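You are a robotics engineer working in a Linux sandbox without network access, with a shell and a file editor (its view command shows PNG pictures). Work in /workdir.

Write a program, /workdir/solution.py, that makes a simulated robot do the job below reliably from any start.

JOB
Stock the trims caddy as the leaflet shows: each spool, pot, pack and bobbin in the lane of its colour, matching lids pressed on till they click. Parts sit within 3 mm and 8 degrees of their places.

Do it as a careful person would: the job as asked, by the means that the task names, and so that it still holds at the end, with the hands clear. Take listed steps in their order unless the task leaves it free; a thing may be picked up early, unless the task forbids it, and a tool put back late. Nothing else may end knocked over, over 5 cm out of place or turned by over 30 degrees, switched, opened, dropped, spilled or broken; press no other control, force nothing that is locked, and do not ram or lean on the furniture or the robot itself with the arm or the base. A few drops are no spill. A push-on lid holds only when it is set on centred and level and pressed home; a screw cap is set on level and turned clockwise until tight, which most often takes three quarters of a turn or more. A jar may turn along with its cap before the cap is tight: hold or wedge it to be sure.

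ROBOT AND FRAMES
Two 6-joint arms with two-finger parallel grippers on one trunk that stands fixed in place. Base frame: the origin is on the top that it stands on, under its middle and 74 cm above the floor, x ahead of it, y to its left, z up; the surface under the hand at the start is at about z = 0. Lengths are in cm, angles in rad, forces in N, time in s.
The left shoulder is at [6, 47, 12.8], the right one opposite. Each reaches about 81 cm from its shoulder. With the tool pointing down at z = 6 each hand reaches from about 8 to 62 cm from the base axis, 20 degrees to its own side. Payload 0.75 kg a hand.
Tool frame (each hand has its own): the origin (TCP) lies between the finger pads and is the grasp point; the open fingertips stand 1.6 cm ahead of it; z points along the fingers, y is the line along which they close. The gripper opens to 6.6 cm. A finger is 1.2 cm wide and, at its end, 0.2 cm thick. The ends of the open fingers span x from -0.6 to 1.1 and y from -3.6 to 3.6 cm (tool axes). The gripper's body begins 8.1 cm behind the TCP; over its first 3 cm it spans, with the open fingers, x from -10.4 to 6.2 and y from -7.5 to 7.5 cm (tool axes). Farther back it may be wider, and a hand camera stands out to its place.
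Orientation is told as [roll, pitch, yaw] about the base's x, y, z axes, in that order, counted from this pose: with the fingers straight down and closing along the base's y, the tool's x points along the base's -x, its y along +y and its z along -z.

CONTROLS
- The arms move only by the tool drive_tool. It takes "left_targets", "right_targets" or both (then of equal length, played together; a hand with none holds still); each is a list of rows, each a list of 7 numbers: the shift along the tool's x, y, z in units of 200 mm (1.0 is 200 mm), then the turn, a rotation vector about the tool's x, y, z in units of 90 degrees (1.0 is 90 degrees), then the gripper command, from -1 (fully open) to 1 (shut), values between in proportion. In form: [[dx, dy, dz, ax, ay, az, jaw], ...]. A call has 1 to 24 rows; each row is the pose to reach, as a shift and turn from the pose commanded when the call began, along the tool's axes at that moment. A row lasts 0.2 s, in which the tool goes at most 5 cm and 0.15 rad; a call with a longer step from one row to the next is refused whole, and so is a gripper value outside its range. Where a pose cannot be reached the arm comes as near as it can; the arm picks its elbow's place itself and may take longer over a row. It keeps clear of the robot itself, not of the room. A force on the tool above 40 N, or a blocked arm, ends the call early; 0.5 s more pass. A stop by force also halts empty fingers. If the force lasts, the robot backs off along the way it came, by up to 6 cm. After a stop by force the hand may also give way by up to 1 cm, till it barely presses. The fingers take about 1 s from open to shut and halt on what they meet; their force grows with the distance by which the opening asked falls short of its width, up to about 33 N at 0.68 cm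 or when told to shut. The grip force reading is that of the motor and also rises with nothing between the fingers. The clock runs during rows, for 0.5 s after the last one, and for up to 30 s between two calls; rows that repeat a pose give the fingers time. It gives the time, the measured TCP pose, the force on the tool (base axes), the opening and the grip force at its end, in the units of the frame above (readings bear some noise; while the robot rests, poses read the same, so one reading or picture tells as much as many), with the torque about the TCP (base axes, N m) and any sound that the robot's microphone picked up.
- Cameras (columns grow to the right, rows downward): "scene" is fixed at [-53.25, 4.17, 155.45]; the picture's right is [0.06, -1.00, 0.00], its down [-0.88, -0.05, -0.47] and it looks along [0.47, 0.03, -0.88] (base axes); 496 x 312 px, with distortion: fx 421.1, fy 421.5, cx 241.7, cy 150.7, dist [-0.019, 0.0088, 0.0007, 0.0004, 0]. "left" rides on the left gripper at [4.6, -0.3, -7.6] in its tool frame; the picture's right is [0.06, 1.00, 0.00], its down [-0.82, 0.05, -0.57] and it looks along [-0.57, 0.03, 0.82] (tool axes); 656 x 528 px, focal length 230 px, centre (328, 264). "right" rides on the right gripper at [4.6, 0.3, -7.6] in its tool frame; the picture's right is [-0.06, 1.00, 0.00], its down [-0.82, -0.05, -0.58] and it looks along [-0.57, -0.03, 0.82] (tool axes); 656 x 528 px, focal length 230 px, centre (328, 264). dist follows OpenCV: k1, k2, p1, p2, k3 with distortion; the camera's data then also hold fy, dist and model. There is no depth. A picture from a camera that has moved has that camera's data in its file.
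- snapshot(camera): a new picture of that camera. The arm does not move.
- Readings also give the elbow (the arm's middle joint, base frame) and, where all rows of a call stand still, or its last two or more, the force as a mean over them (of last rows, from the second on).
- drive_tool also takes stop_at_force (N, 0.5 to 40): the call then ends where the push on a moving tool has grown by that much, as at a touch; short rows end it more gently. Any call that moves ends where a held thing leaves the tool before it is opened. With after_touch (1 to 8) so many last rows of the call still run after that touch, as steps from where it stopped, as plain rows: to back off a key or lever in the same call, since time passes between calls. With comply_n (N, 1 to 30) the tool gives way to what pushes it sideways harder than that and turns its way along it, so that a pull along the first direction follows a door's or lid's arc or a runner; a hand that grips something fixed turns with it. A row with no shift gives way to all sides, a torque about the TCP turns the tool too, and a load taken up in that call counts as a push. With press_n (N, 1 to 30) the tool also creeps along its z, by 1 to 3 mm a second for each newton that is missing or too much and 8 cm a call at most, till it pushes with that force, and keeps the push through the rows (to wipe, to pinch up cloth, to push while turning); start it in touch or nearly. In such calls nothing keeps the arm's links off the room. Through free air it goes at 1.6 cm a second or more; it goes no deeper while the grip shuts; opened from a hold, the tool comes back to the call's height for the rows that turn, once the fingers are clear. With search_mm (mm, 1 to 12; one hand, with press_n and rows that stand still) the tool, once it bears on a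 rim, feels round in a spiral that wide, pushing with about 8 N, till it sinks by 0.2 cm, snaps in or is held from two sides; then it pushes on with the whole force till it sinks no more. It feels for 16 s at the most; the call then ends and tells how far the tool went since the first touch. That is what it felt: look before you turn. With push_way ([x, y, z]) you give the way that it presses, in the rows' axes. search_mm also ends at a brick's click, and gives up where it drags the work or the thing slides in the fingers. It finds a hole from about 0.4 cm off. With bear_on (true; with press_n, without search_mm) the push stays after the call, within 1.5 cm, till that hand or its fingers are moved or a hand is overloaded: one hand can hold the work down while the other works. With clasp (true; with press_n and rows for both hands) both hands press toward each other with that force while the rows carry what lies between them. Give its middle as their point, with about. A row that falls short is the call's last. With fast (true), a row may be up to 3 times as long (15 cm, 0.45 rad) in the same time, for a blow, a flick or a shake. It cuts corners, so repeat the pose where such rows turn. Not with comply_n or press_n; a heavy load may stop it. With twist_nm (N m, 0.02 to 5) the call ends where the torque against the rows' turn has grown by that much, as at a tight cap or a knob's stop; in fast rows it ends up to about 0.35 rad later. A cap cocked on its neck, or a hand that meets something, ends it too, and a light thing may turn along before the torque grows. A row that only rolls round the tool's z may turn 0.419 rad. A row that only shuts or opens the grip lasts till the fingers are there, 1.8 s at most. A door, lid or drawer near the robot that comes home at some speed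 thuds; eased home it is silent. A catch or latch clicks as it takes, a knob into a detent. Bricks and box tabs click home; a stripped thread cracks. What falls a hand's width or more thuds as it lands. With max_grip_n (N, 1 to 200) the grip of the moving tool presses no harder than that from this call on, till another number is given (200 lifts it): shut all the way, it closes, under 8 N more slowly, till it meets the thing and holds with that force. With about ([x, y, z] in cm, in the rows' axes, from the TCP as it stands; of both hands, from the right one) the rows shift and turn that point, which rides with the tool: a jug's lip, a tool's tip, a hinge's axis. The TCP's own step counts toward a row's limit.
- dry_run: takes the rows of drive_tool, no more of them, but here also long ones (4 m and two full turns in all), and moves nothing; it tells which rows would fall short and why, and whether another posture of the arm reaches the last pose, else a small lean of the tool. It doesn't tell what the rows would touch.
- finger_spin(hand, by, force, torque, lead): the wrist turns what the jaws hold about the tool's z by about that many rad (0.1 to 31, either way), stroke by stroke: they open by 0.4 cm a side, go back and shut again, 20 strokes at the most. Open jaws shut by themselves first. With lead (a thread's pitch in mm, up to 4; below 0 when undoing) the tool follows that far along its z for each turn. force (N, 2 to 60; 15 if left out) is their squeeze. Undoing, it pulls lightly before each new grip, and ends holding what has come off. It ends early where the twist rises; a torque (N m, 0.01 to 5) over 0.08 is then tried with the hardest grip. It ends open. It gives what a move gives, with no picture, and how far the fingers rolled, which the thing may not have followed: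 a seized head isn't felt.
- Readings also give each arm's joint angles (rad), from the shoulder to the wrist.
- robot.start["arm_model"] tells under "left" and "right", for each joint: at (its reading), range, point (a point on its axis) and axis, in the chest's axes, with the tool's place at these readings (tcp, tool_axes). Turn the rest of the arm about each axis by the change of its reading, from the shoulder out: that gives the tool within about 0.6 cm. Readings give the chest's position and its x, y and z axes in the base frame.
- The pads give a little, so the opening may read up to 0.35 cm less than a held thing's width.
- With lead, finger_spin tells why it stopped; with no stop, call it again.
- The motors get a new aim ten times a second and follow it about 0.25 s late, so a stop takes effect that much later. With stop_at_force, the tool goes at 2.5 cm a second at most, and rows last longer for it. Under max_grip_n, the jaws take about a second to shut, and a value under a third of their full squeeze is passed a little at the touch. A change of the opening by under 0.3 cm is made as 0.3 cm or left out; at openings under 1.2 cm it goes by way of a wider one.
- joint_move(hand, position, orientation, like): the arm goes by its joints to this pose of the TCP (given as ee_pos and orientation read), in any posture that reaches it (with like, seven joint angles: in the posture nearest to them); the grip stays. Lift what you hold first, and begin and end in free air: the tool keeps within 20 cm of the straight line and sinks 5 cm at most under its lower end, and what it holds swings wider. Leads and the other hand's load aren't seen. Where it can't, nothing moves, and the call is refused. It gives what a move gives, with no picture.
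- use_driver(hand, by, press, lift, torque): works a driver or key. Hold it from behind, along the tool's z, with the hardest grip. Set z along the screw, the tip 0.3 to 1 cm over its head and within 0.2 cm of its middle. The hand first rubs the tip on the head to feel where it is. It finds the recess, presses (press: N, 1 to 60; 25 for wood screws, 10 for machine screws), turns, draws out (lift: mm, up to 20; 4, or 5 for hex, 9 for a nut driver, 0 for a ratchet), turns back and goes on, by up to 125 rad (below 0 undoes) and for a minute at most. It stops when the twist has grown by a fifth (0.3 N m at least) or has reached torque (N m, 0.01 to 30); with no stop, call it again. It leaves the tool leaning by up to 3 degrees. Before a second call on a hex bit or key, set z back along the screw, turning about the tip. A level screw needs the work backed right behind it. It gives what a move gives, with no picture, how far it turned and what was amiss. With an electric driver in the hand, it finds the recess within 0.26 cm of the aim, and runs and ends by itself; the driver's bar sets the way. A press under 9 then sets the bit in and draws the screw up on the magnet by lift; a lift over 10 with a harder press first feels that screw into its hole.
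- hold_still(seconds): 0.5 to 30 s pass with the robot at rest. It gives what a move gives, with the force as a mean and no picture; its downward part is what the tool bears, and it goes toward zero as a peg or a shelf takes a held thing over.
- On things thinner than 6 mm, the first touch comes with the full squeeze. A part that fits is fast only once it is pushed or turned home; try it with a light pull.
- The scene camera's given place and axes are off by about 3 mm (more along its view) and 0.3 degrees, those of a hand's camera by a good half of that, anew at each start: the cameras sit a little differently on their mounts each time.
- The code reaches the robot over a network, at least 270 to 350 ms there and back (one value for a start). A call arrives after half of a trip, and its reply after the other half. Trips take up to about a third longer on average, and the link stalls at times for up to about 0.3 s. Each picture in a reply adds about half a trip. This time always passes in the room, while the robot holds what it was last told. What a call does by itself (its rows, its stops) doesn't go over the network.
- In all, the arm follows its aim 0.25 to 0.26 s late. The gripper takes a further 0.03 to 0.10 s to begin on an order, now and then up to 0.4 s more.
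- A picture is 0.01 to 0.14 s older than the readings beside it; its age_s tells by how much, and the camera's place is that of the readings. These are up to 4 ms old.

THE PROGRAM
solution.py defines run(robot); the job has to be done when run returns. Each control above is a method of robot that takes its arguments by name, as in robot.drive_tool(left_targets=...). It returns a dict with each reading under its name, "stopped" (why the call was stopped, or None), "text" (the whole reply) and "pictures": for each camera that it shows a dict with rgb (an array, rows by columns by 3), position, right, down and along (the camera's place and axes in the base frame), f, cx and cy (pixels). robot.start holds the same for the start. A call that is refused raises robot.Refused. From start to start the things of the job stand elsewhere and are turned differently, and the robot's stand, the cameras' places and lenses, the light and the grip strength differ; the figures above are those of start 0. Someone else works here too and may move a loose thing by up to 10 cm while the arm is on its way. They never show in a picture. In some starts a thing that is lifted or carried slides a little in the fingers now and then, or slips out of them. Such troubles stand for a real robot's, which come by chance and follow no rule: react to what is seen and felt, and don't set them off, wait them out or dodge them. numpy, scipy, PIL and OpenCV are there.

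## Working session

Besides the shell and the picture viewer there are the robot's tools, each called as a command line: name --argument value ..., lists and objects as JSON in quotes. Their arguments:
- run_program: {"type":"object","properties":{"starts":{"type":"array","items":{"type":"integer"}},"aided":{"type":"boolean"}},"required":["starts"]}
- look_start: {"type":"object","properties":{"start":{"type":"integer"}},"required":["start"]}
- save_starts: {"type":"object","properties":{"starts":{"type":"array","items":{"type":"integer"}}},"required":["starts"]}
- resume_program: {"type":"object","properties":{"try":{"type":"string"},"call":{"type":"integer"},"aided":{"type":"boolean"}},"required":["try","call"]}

Start 0 reads:
t: 0.0
left_ee_pos: [39.52, 33.88, 24.1]
left_orientation: [0.007, 0.014, -0.002]
left_wrist_force: [-0.1, -0.1, 0.0]
left_wrist_torque: [-0.02, 0.01, 0.01]
left_finger_gap: 6.6
left_gripper_force: 0.1
left_joint angles: [0.374, 0.014, 0.0, 1.511, -0.002, 1.634, 0.372]
left_elbow: [11.88, 44.71, 42.7]
right_ee_pos: [34.27, -8.25, 21.58]
right_orientation: [-0.014, 0.01, 0.005]
right_wrist_force: [-0.1, 0.1, -0.5]
right_wrist_torque: [0.01, 0.03, 0.0]
right_finger_gap: 6.6
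right_gripper_force: 0.1
right_joint angles: [0.941, 0.459, 0.0, 0.963, 0.0, 1.738, 0.935]
right_elbow: [17.02, -32.01, 37.09]
chest position: [-0.02, 0.0, 12.81]
chest axes: [[1.0, 0.0004, 0.0], [-0.0004, 1.0, 0.0], [0.0, 0.0, 1.0]]
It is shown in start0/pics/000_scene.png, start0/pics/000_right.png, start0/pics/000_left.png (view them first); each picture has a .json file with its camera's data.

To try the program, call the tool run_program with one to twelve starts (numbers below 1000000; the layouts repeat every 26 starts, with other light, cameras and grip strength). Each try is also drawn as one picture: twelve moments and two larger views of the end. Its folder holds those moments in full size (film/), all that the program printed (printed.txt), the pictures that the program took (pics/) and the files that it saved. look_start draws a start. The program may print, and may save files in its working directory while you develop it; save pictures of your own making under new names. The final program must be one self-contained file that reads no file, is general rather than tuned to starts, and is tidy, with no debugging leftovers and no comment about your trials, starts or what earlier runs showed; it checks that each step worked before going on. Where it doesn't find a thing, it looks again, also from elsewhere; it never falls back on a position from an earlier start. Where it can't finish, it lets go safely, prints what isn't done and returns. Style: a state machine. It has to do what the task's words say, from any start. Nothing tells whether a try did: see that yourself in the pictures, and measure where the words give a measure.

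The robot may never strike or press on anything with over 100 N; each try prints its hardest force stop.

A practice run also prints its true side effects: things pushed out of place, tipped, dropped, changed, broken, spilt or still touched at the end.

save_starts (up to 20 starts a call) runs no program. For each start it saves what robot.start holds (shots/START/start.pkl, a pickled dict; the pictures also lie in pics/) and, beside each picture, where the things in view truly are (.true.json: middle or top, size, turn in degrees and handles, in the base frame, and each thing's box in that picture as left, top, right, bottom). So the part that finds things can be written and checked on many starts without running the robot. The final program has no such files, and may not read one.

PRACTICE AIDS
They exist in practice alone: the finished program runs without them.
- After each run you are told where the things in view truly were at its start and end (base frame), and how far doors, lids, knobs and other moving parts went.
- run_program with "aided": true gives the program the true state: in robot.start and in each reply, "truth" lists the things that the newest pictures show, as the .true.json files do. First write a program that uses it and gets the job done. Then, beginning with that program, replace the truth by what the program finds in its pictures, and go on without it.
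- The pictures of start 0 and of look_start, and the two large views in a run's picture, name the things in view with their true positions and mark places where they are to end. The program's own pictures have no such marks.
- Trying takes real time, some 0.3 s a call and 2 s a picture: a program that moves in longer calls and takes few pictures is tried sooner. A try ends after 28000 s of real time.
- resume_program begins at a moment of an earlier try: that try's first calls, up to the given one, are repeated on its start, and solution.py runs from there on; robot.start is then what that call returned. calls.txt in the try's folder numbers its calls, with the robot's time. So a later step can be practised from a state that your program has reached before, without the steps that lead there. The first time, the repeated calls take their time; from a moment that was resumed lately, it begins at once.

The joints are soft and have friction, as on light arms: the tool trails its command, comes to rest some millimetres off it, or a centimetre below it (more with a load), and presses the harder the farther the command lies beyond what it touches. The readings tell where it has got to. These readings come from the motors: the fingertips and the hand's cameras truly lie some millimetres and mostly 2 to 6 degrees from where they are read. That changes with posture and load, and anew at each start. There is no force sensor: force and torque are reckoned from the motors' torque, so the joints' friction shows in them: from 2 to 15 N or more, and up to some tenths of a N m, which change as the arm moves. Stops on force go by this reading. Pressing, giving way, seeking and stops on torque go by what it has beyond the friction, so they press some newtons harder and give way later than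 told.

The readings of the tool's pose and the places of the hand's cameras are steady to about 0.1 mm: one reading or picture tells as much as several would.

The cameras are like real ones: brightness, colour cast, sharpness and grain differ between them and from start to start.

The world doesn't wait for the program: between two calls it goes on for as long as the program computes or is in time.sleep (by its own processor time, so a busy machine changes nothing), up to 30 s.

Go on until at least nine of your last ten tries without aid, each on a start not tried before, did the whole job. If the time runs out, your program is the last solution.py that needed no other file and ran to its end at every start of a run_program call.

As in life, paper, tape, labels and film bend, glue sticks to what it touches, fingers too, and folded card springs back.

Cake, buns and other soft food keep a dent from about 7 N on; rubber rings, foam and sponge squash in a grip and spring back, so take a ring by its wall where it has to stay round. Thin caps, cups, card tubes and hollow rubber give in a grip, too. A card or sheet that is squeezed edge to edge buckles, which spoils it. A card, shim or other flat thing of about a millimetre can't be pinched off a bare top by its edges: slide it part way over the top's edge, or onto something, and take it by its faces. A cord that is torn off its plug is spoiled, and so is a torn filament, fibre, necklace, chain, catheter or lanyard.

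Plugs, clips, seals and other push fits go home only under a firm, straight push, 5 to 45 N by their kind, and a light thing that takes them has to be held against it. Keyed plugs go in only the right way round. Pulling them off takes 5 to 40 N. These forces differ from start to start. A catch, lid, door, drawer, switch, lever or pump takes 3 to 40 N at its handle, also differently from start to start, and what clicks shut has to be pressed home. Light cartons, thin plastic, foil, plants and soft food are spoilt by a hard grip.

```bash
cd /workdir; ls -laR . | head -50; cat start0/pics/*.json; nproc; free -g; python3 -V; pip list 2>/dev/null
```

```text
.:
total 16
drwxr-xr-x  4 agent agent 4096 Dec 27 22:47 .
drwxr-xr-x 22 root  root  4096 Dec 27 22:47 ..
drwxr-xr-x  2 agent agent 4096 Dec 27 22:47 pics
drwxr-xr-x  3 agent agent 4096 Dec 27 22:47 start0

./pics:
total 8
drwxr-xr-x 2 agent agent 4096 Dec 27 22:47 .
drwxr-xr-x 4 agent agent 4096 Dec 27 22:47 ..

./start0:
total 12
drwxr-xr-x 3 agent agent 4096 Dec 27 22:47 .
drwxr-xr-x 4 agent agent 4096 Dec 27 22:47 ..
drwxr-xr-x 2 agent agent 4096 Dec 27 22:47 pics

./start0/pics:
total 1104
drwxr-xr-x 2 agent agent   4096 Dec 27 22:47 .
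drwxr-xr-x 3 agent agent   4096 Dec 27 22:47 ..
-rw-r--r-- 1 agent agent    193 Jan  1  1970 000_left.json
-rw-r--r-- 1 agent agent 416094 Jan  1  1970 000_left.png
-rw-r--r-- 1 agent agent    196 Jan  1  1970 000_right.json
-rw-r--r-- 1 agent agent 433057 Jan  1  1970 000_right.png
-rw-r--r-- 1 agent agent    272 Jan  1  1970 000_scene.json
-rw-r--r-- 1 agent agent 255250 Jan  1  1970 000_scene.png
{"position": [35.09, 33.6, 31.73], "right": [-0.0568, 0.9984, 0.0079], "down": [0.8248, 0.0425, 0.5639], "along": [0.5626, 0.0385, -0.8258], "f": 230.1, "cx": 328.0, "cy": 264.0, "age_s": 0.04}{"position": [29.72, -7.79, 29.15], "right": [0.0555, 0.9983, -0.0149], "down": [0.8219, -0.0372, 0.5685], "along": [0.567, -0.0438, -0.8226], "f": 230.1, "cx": 328.0, "cy": 264.0, "age_s": 0.027}{"position": [-53.25, 4.17, 155.45], "right": [0.0573, -0.9984, 0.0], "down": [-0.8786, -0.0504, -0.4748], "along": [0.474, 0.0272, -0.8801], "f": 421.1, "cx": 241.7, "cy": 150.7, "fy": 421.5, "dist": [-0.019, 0.0088, 0.0007, 0.0004, 0], "model": "radial", "age_s": 0.037}2
               total        used        free      shared  buff/cache   available
Mem:               3           0           3           0           0           3
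Swap:              0           0           0
Python 3.13.15
```

View /workdir/start0/pics/000_scene.png

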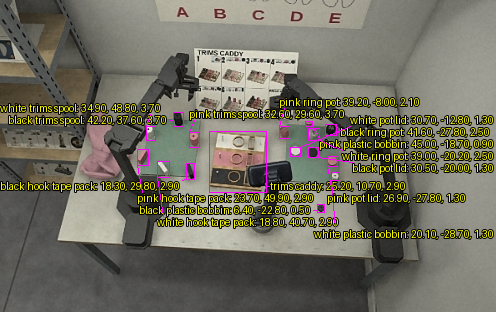

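View /workdir/start0/pics/000_right.png

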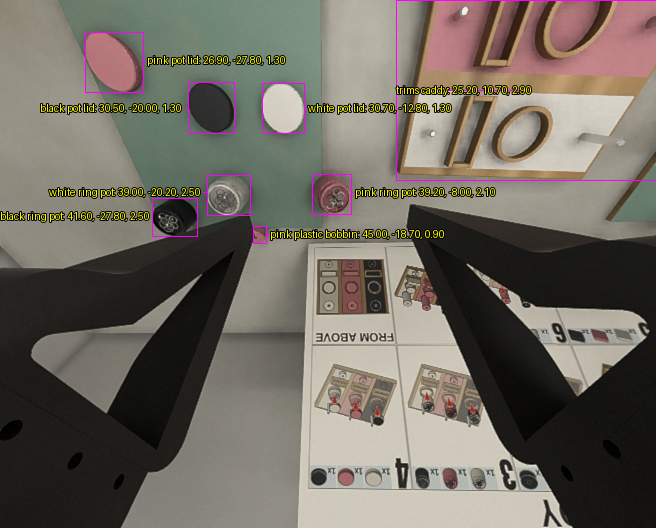

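View /workdir/start0/pics/000_left.png

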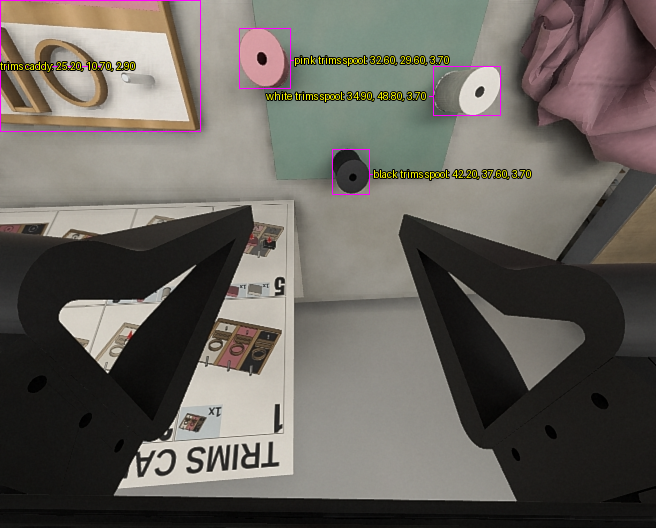

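save_starts --starts '[0,1,2,3,4,5,6,7,8,9,10,11,12,13,14,15,16,17,18,19]'

```text
shots/0: start.pkl, pics/000_scene.true.json, pics/000_right.true.json, pics/000_left.true.json
shots/1: start.pkl, pics/000_scene.true.json, pics/000_right.true.json, pics/000_left.true.json
shots/2: start.pkl, pics/000_scene.true.json, pics/000_right.true.json, pics/000_left.true.json
shots/3: start.pkl, pics/000_scene.true.json, pics/000_right.true.json, pics/000_left.true.json
shots/4: start.pkl, pics/000_scene.true.json, pics/000_right.true.json, pics/000_left.true.json
shots/5: start.pkl, pics/000_scene.true.json, pics/000_right.true.json, pics/000_left.true.json
shots/6: start.pkl, pics/000_scene.true.json, pics/000_right.true.json, pics/000_left.true.json
shots/7: start.pkl, pics/000_scene.true.json, pics/000_right.true.json, pics/000_left.true.json
shots/8: start.pkl, pics/000_scene.true.json, pics/000_right.true.json, pics/000_left.true.json
shots/9: start.pkl, pics/000_scene.true.json, pics/000_right.true.json, pics/000_left.true.json
shots/10: start.pkl, pics/000_scene.true.json, pics/000_right.true.json, pics/000_left.true.json
shots/11: start.pkl, pics/000_scene.true.json, pics/000_right.true.json, pics/000_left.true.json
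shots/12: start.pkl, pics/000_scene.true.json, pics/000_right.true.json, pics/000_left.true.json
shots/13: start.pkl, pics/000_scene.true.json, pics/000_right.true.json, pics/000_left.true.json
shots/14: start.pkl, pics/000_scene.true.json, pics/000_right.true.json, pics/000_left.true.json
shots/15: start.pkl, pics/000_scene.true.json, pics/000_right.true.json, pics/000_left.true.json
shots/16: start.pkl, pics/000_scene.true.json, pics/000_right.true.json, pics/000_left.true.json
shots/17: start.pkl, pics/000_scene.true.json, pics/000_right.true.json, pics/000_left.true.json
shots/18: start.pkl, pics/000_scene.true.json, pics/000_right.true.json, pics/000_left.true.json
shots/19: start.pkl, pics/000_scene.true.json, pics/000_right.true.json, pics/000_left.true.json
```

save_starts --starts '[20,21,22,23,24,25]'

```text
shots/20: start.pkl, pics/000_scene.true.json, pics/000_right.true.json, pics/000_left.true.json
shots/21: start.pkl, pics/000_scene.true.json, pics/000_right.true.json, pics/000_left.true.json
shots/22: start.pkl, pics/000_scene.true.json, pics/000_right.true.json, pics/000_left.true.json
shots/23: start.pkl, pics/000_scene.true.json, pics/000_right.true.json, pics/000_left.true.json
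shots/24: start.pkl, pics/000_scene.true.json, pics/000_right.true.json, pics/000_left.true.json
shots/25: start.pkl, pics/000_scene.true.json, pics/000_right.true.json, pics/000_left.true.json
```

```bash
cd /workdir; ls shots/0 shots/0/pics; cat shots/0/pics/000_scene.true.json; echo; python3 -c "
import pickle
s=pickle.load(open('shots/0/start.pkl','rb'))
for k,v in s.items():
    if k=='pictures':
        for c,p in v.items(): print(c,{a:(b.shape if hasattr(b,'shape') and a=='rgb' else b) for a,b in p.items()})
    else: print(k,':',v)
"; python3 -c "
import numpy,scipy,cv2,PIL
print(numpy.__version__,scipy.__version__,cv2.__version__,PIL.__version__)
"; python3 -c "import matplotlib; print(matplotlib.__version__)"; python3 -c "import mujoco"; which gcc g++ cc
```

```text
shots/0:
pics
start.pkl

shots/0/pics:
000_left.json
000_left.png
000_left.true.json
000_right.json
000_right.png
000_right.true.json
000_scene.json
000_scene.png
000_scene.true.json
{"time_s": 0.0, "things": [{"name": "trims caddy", "centre": [25.2, 10.7, 2.9], "size": [25.0, 21.0, 5.8], "yaw": -3.0, "tilt": 0, "foot_top_z": [0.0, 5.8], "box": [209, 131, 266, 192]}, {"name": "black trims spool", "centre": [42.2, 37.6, 3.7], "size": [3.5, 3.3, 5.8], "yaw": 85.0, "tilt": 0, "foot_top_z": [0.8, 6.6], "box": [173, 112, 183, 126]}, {"name": "black ring pot", "centre": [41.6, -27.8, 2.5], "size": [4.0, 4.0, 3.3], "yaw": 97.0, "tilt": 0, "foot_top_z": [0.8, 4.1], "box": [325, 124, 336, 135]}, {"name": "black hook tape pack", "centre": [18.3, 29.8, 2.9], "size": [5.2, 1.6, 4.2], "yaw": 25.0, "tilt": 0, "foot_top_z": [0.8, 5.0], "box": [186, 163, 194, 179]}, {"name": "black plastic bobbin", "centre": [6.4, -22.8, 0.5], "size": [2.6, 2.5, 1.0], "yaw": -129.0, "tilt": 0, "foot_top_z": [0.0, 1.0], "box": [317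, 204, 324, 212]}, {"name": "pink trims spool", "centre": [32.6, 29.6, 3.7], "size": [3.5, 3.3, 5.8], "yaw": 175.0, "tilt": 0, "foot_top_z": [0.8, 6.6], "box": [189, 132, 199, 147]}, {"name": "pink ring pot", "centre": [39.2, -8.0, 2.1], "size": [4.0, 4.0, 3.3], "yaw": -69.0, "tilt": 18, "foot_top_z": [-0.2, 4.5], "box": [279, 126, 289, 138]}, {"name": "pink hook tape pack", "centre": [23.7, 49.9, 2.9], "size": [5.2, 1.6, 4.2], "yaw": 160.0, "tilt": 0, "foot_top_z": [0.8, 5.0], "box": [137, 149, 148, 165]}, {"name": "pink plastic bobbin", "centre": [45.0, -18.7, 0.9], "size": [2.6, 2.5, 1.0], "yaw": 78.0, "tilt": 21, "foot_top_z": [-0.1, 1.9], "box": [305, 121, 312, 126]}, {"name": "white trims spool", "centre": [34.9, 48.8, 3.7], "size": [3.5, 3.3, 5.8], "yaw": 110.0, "tilt": 0, "foot_top_z": [0.8, 6.6], "box": [146, 126, 155, 140]}, {"name": "white ring pot", "centre": [39.0, -20.2, 2.5], "size": [4.0, 4.0, 3.3], "yaw": 88.0, "tilt": 0, "foot_top_z": [0.8, 4.1], "box": [308, 128, 319, 140]}, {"name": "white hook tape pack", "centre": [18.8, 40.7, 2.9], "size": [5.2, 1.6, 4.2], "yaw": -140.0, "tilt": 0, "foot_top_z": [0.8, 5.0], "box": [157, 161, 169, 177]}, {"name": "white plastic bobbin", "centre": [20.1, -28.7, 1.3], "size": [2.6, 2.5, 1.0], "yaw": 114.0, "tilt": 0, "foot_top_z": [0.8, 1.8], "box": [331, 172, 339, 180]}, {"name": "black pot lid", "centre": [30.5, -20.0, 1.3], "size": [4.1, 4.1, 1.0], "yaw": 88.0, "tilt": 0, "foot_top_z": [0.8, 1.9], "box": [308, 147, 318, 157]}, {"name": "pink pot lid", "centre": [26.9, -27.8, 1.3], "size": [4.1, 4.1, 1.0], "yaw": 102.0, "tilt": 0, "foot_top_z": [0.8, 1.9], "box": [327, 156, 337, 166]}, {"name": "white pot lid", "centre": [30.7, -12.8, 1.3], "size": [4.1, 4.1, 1.0], "yaw": 88.0, "tilt": 0, "foot_top_z": [0.8, 1.9], "box":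 [290, 147, 300, 156]}]}
stopped : None
text : t: 0.0
left_ee_pos: [39.52, 33.88, 24.1]
left_orientation: [0.007, 0.014, -0.002]
left_wrist_force: [-0.1, -0.1, 0.0]
left_wrist_torque: [-0.02, 0.01, 0.01]
left_finger_gap: 6.6
left_gripper_force: 0.1
left_joint angles: [0.374, 0.014, 0.0, 1.511, -0.002, 1.634, 0.372]
left_elbow: [11.88, 44.71, 42.7]
right_ee_pos: [34.27, -8.25, 21.58]
right_orientation: [-0.014, 0.01, 0.005]
right_wrist_force: [-0.1, 0.1, -0.5]
right_wrist_torque: [0.01, 0.03, 0.0]
right_finger_gap: 6.6
right_gripper_force: 0.1
right_joint angles: [0.941, 0.459, 0.0, 0.963, 0.0, 1.738, 0.935]
right_elbow: [17.02, -32.01, 37.09]
chest position: [-0.02, 0.0, 12.81]
chest axes: [[1.0, 0.0004, 0.0], [-0.0004, 1.0, 0.0], [0.0, 0.0, 1.0]]
t : 0.0
left_ee_pos : [39.52, 33.88, 24.1]
left_orientation : [0.007, 0.014, -0.002]
left_wrist_force : [-0.1, -0.1, 0.0]
left_wrist_torque : [-0.02, 0.01, 0.01]
left_finger_gap : 6.6
left_gripper_force : 0.1
left_joint angles : [0.374, 0.014, 0.0, 1.511, -0.002, 1.634, 0.372]
left_elbow : [11.88, 44.71, 42.7]
right_ee_pos : [34.27, -8.25, 21.58]
right_orientation : [-0.014, 0.01, 0.005]
right_wrist_force : [-0.1, 0.1, -0.5]
right_wrist_torque : [0.01, 0.03, 0.0]
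right_finger_gap : 6.6
right_gripper_force : 0.1
right_joint angles : [0.941, 0.459, 0.0, 0.963, 0.0, 1.738, 0.935]
right_elbow : [17.02, -32.01, 37.09]
chest position : [-0.02, 0.0, 12.81]
chest axes : [[1.0, 0.0004, 0.0], [-0.0004, 1.0, 0.0], [0.0, 0.0, 1.0]]
scene {'position': array([-53.25,   4.17, 155.45]), 'right': array([ 0.0573, -0.9984,  0.    ]), 'down': array([-0.8786, -0.0504, -0.4748]), 'along': array([ 0.474 ,  0.0272, -0.8801]), 'f': 421.1, 'cx': 241.7, 'cy': 150.7, 'fy': 421.5, 'dist': array([-0.019 ,  0.0088,  0.0007,  0.0004,  0.    ]), 'model': 'radial', 'age_s': 0.037, 'rgb': (312, 496, 3)}
right {'position': array([29.72, -7.79, 29.15]), 'right': array([ 0.0555,  0.9983, -0.0149]), 'down': array([ 0.8219, -0.0372,  0.5685]), 'along': array([ 0.567 , -0.0438, -0.8226]), 'f': 230.1, 'cx': 328.0, 'cy': 264.0, 'age_s': 0.027, 'rgb': (528, 656, 3)}
left {'position': array([35.09, 33.6 , 31.73]), 'right': array([-0.0568,  0.9984,  0.0079]), 'down': array([0.8248, 0.0425, 0.5639]), 'along': array([ 0.5626,  0.0385, -0.8258]), 'f': 230.1, 'cx': 328.0, 'cy': 264.0, 'age_s': 0.04, 'rgb': (528, 656, 3)}
arm_model : {'left': {'at': [0.3742, 0.01414, 0.0, 1.51076, -0.0014, 1.63363, 0.37106], 'range': [[-3.05433, 3.05433], [-1.81514, 1.22173], [0.0, 0.0], [0.03491, 3.10669], [-3.05433, 3.05433], [-1.8326, 2.19911], [-3.05433, 3.05433]], 'point': [[6.0, 47.0, -4.8], [6.0, 47.0, 0.0], [6.0, 47.0, 0.0], [11.94, 44.67, 29.92], [30.53, 37.37, 30.83], [39.83, 33.72, 31.29], [39.67, 33.79, 20.82]], 'axis': [[0.0, 0.0, -1.0], [0.3655, 0.9308, 0.0], [0.0, 0.0, 0.0], [0.3655, 0.9308, 0.0], [-0.9298, 0.3651, -0.0459], [0.3654, 0.9308, 0.0013], [0.0154, -0.0075, 0.9999]], 'slides': [False, False, False, False, False, False, False], 'tcp': [39.53, 33.87, 11.32], 'tool_axes': [[-0.9999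, 0.0022, 0.0146], [0.0023, 1.0, 0.0074], [-0.0146, 0.0075, -0.9999]]}, 'right': {'at': [0.94073, 0.4585, 0.0, 0.96272, 0.00017, 1.73782, 0.93515], 'range': [[-3.05433, 3.05433], [-1.81514, 1.22173], [0.0, 0.0], [0.03491, 3.10669], [-3.05433, 3.05433], [-1.8326, 2.19911], [-3.05433, 3.05433]], 'point': [[6.0, -47.0, -4.8], [6.0, -47.0, 0.0], [6.0, -47.0, 0.0], [16.97, -31.96, 24.27], [28.62, -15.98, 27.25], [34.45, -7.99, 28.74], [34.34, -8.13, 18.27]], 'axis': [[0.0, 0.0, 1.0], [-0.808, 0.5892, 0.0], [0.0, 0.0, 0.0], [-0.808, 0.5892, 0.0], [0.5826, 0.799, 0.1491], [-0.808, 0.5892, 0.0001], [-0.0104, -0.014, -0.9998]], 'slides': [False, False, False, False, False, False, False], 'tcp': [34.25, -8.27, 8.77], 'tool_axes': [[-0.9999, -0.0047, 0.0096], [-0.0049, 0.9999, -0.0139], [-0.0096, -0.014, -0.9999]]}}
2.3.5 1.16.1 4.12.0 12.3.0Traceback (most recent call last):
  File "<string>", line 1, in <module>
    import matplotlib; print(matplotlib.__version__)
    ^^^^^^^^^^^^^^^^^
ModuleNotFoundError: No module named 'matplotlib'
which: no gcc in (/usr/local/sbin:/usr/local/bin:/usr/sbin:/usr/bin:/sbin:/bin)
which: no g++ in (/usr/local/sbin:/usr/local/bin:/usr/sbin:/usr/bin:/sbin:/bin)
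which: no cc in (/usr/local/sbin:/usr/local/bin:/usr/sbin:/usr/bin:/sbin:/bin)
```

look_start --start 1

```text
t: 0.0
left_ee_pos: [30.3, 18.27, 27.42]
left_orientation: [0.012, 0.009, -0.002]
left_wrist_force: [0.4, -0.7, 0.9]
left_wrist_torque: [0.01, -0.03, -0.01]
left_finger_gap: 6.61
left_gripper_force: 0.0
left_joint angles: [0.869, 0.082, 0.0, 1.316, -0.002, 1.759, 0.866]
left_elbow: [11.41, 40.6, 42.22]
right_ee_pos: [27.65, -8.21, 25.3]
right_orientation: [-0.014, 0.007, 0.004]
right_wrist_force: [-0.3, -0.4, -0.1]
right_wrist_torque: [0.04, -0.01, 0.0]
right_finger_gap: 6.61
right_gripper_force: 0.2
right_joint angles: [1.061, 0.33, 0.0, 1.038, 0.0, 1.789, 1.058]
right_elbow: [13.48, -33.58, 39.29]
chest position: [0.0, 0.01, 12.8]
chest axes: [[1.0, 0.0, 0.0], [0.0, 1.0, 0.0], [0.0, 0.0, 1.0]]
pictures: runs/003_start1/pics/000_scene.png, runs/003_start1/pics/000_right.png, runs/003_start1/pics/000_left.png
```

```bash
cd /workdir; python3 - <<'E'
import importlib.metadata as m
print(sorted((d.metadata['Name'],d.version) for d in m.distributions()))
E
mkdir -p v; python3 - <<'E'
import cv2,numpy as np
ims=[cv2.imread(f'shots/{i}/pics/000_scene.png') for i in range(26)]
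print([i.shape for i in ims])
for k in range(3):
    sub=ims[k*9:k*9+9]
    while len(sub)<9: sub.append(np.zeros_like(ims[0]))
    cv2.imwrite(f'v/scenes{k}.png',np.vstack([np.hstack(sub[r*3:r*3+3]) for r in range(3)]))
E
```

```text
[('PyOpenGL', '3.1.10'), ('absl-py', '2.2.2'), ('etils', '1.12.0'), ('fsspec', '2024.12.0'), ('glfw', '2.10.0'), ('importlib_resources', '6.4.4'), ('mujoco', '3.10.0'), ('numpy', '2.3.5'), ('opencv-python-headless', '4.12.0.88'), ('pillow', '12.3.0'), ('scipy', '1.16.1'), ('typing_extensions', '4.15.0'), ('zipp', '3.21.0')]
[(312, 496, 3), (312, 496, 3), (312, 496, 3), (312, 496, 3), (312, 496, 3), (312, 496, 3), (312, 496, 3), (312, 496, 3), (312, 496, 3), (312, 496, 3), (312, 496, 3), (312, 496, 3), (312, 496, 3), (312, 496, 3), (312, 496, 3), (312, 496, 3), (312, 496, 3), (312, 496, 3), (312, 496, 3), (312, 496, 3), (312, 496, 3), (312, 496, 3), (312, 496, 3), (312, 496, 3), (312, 496, 3), (312, 496, 3)]
```

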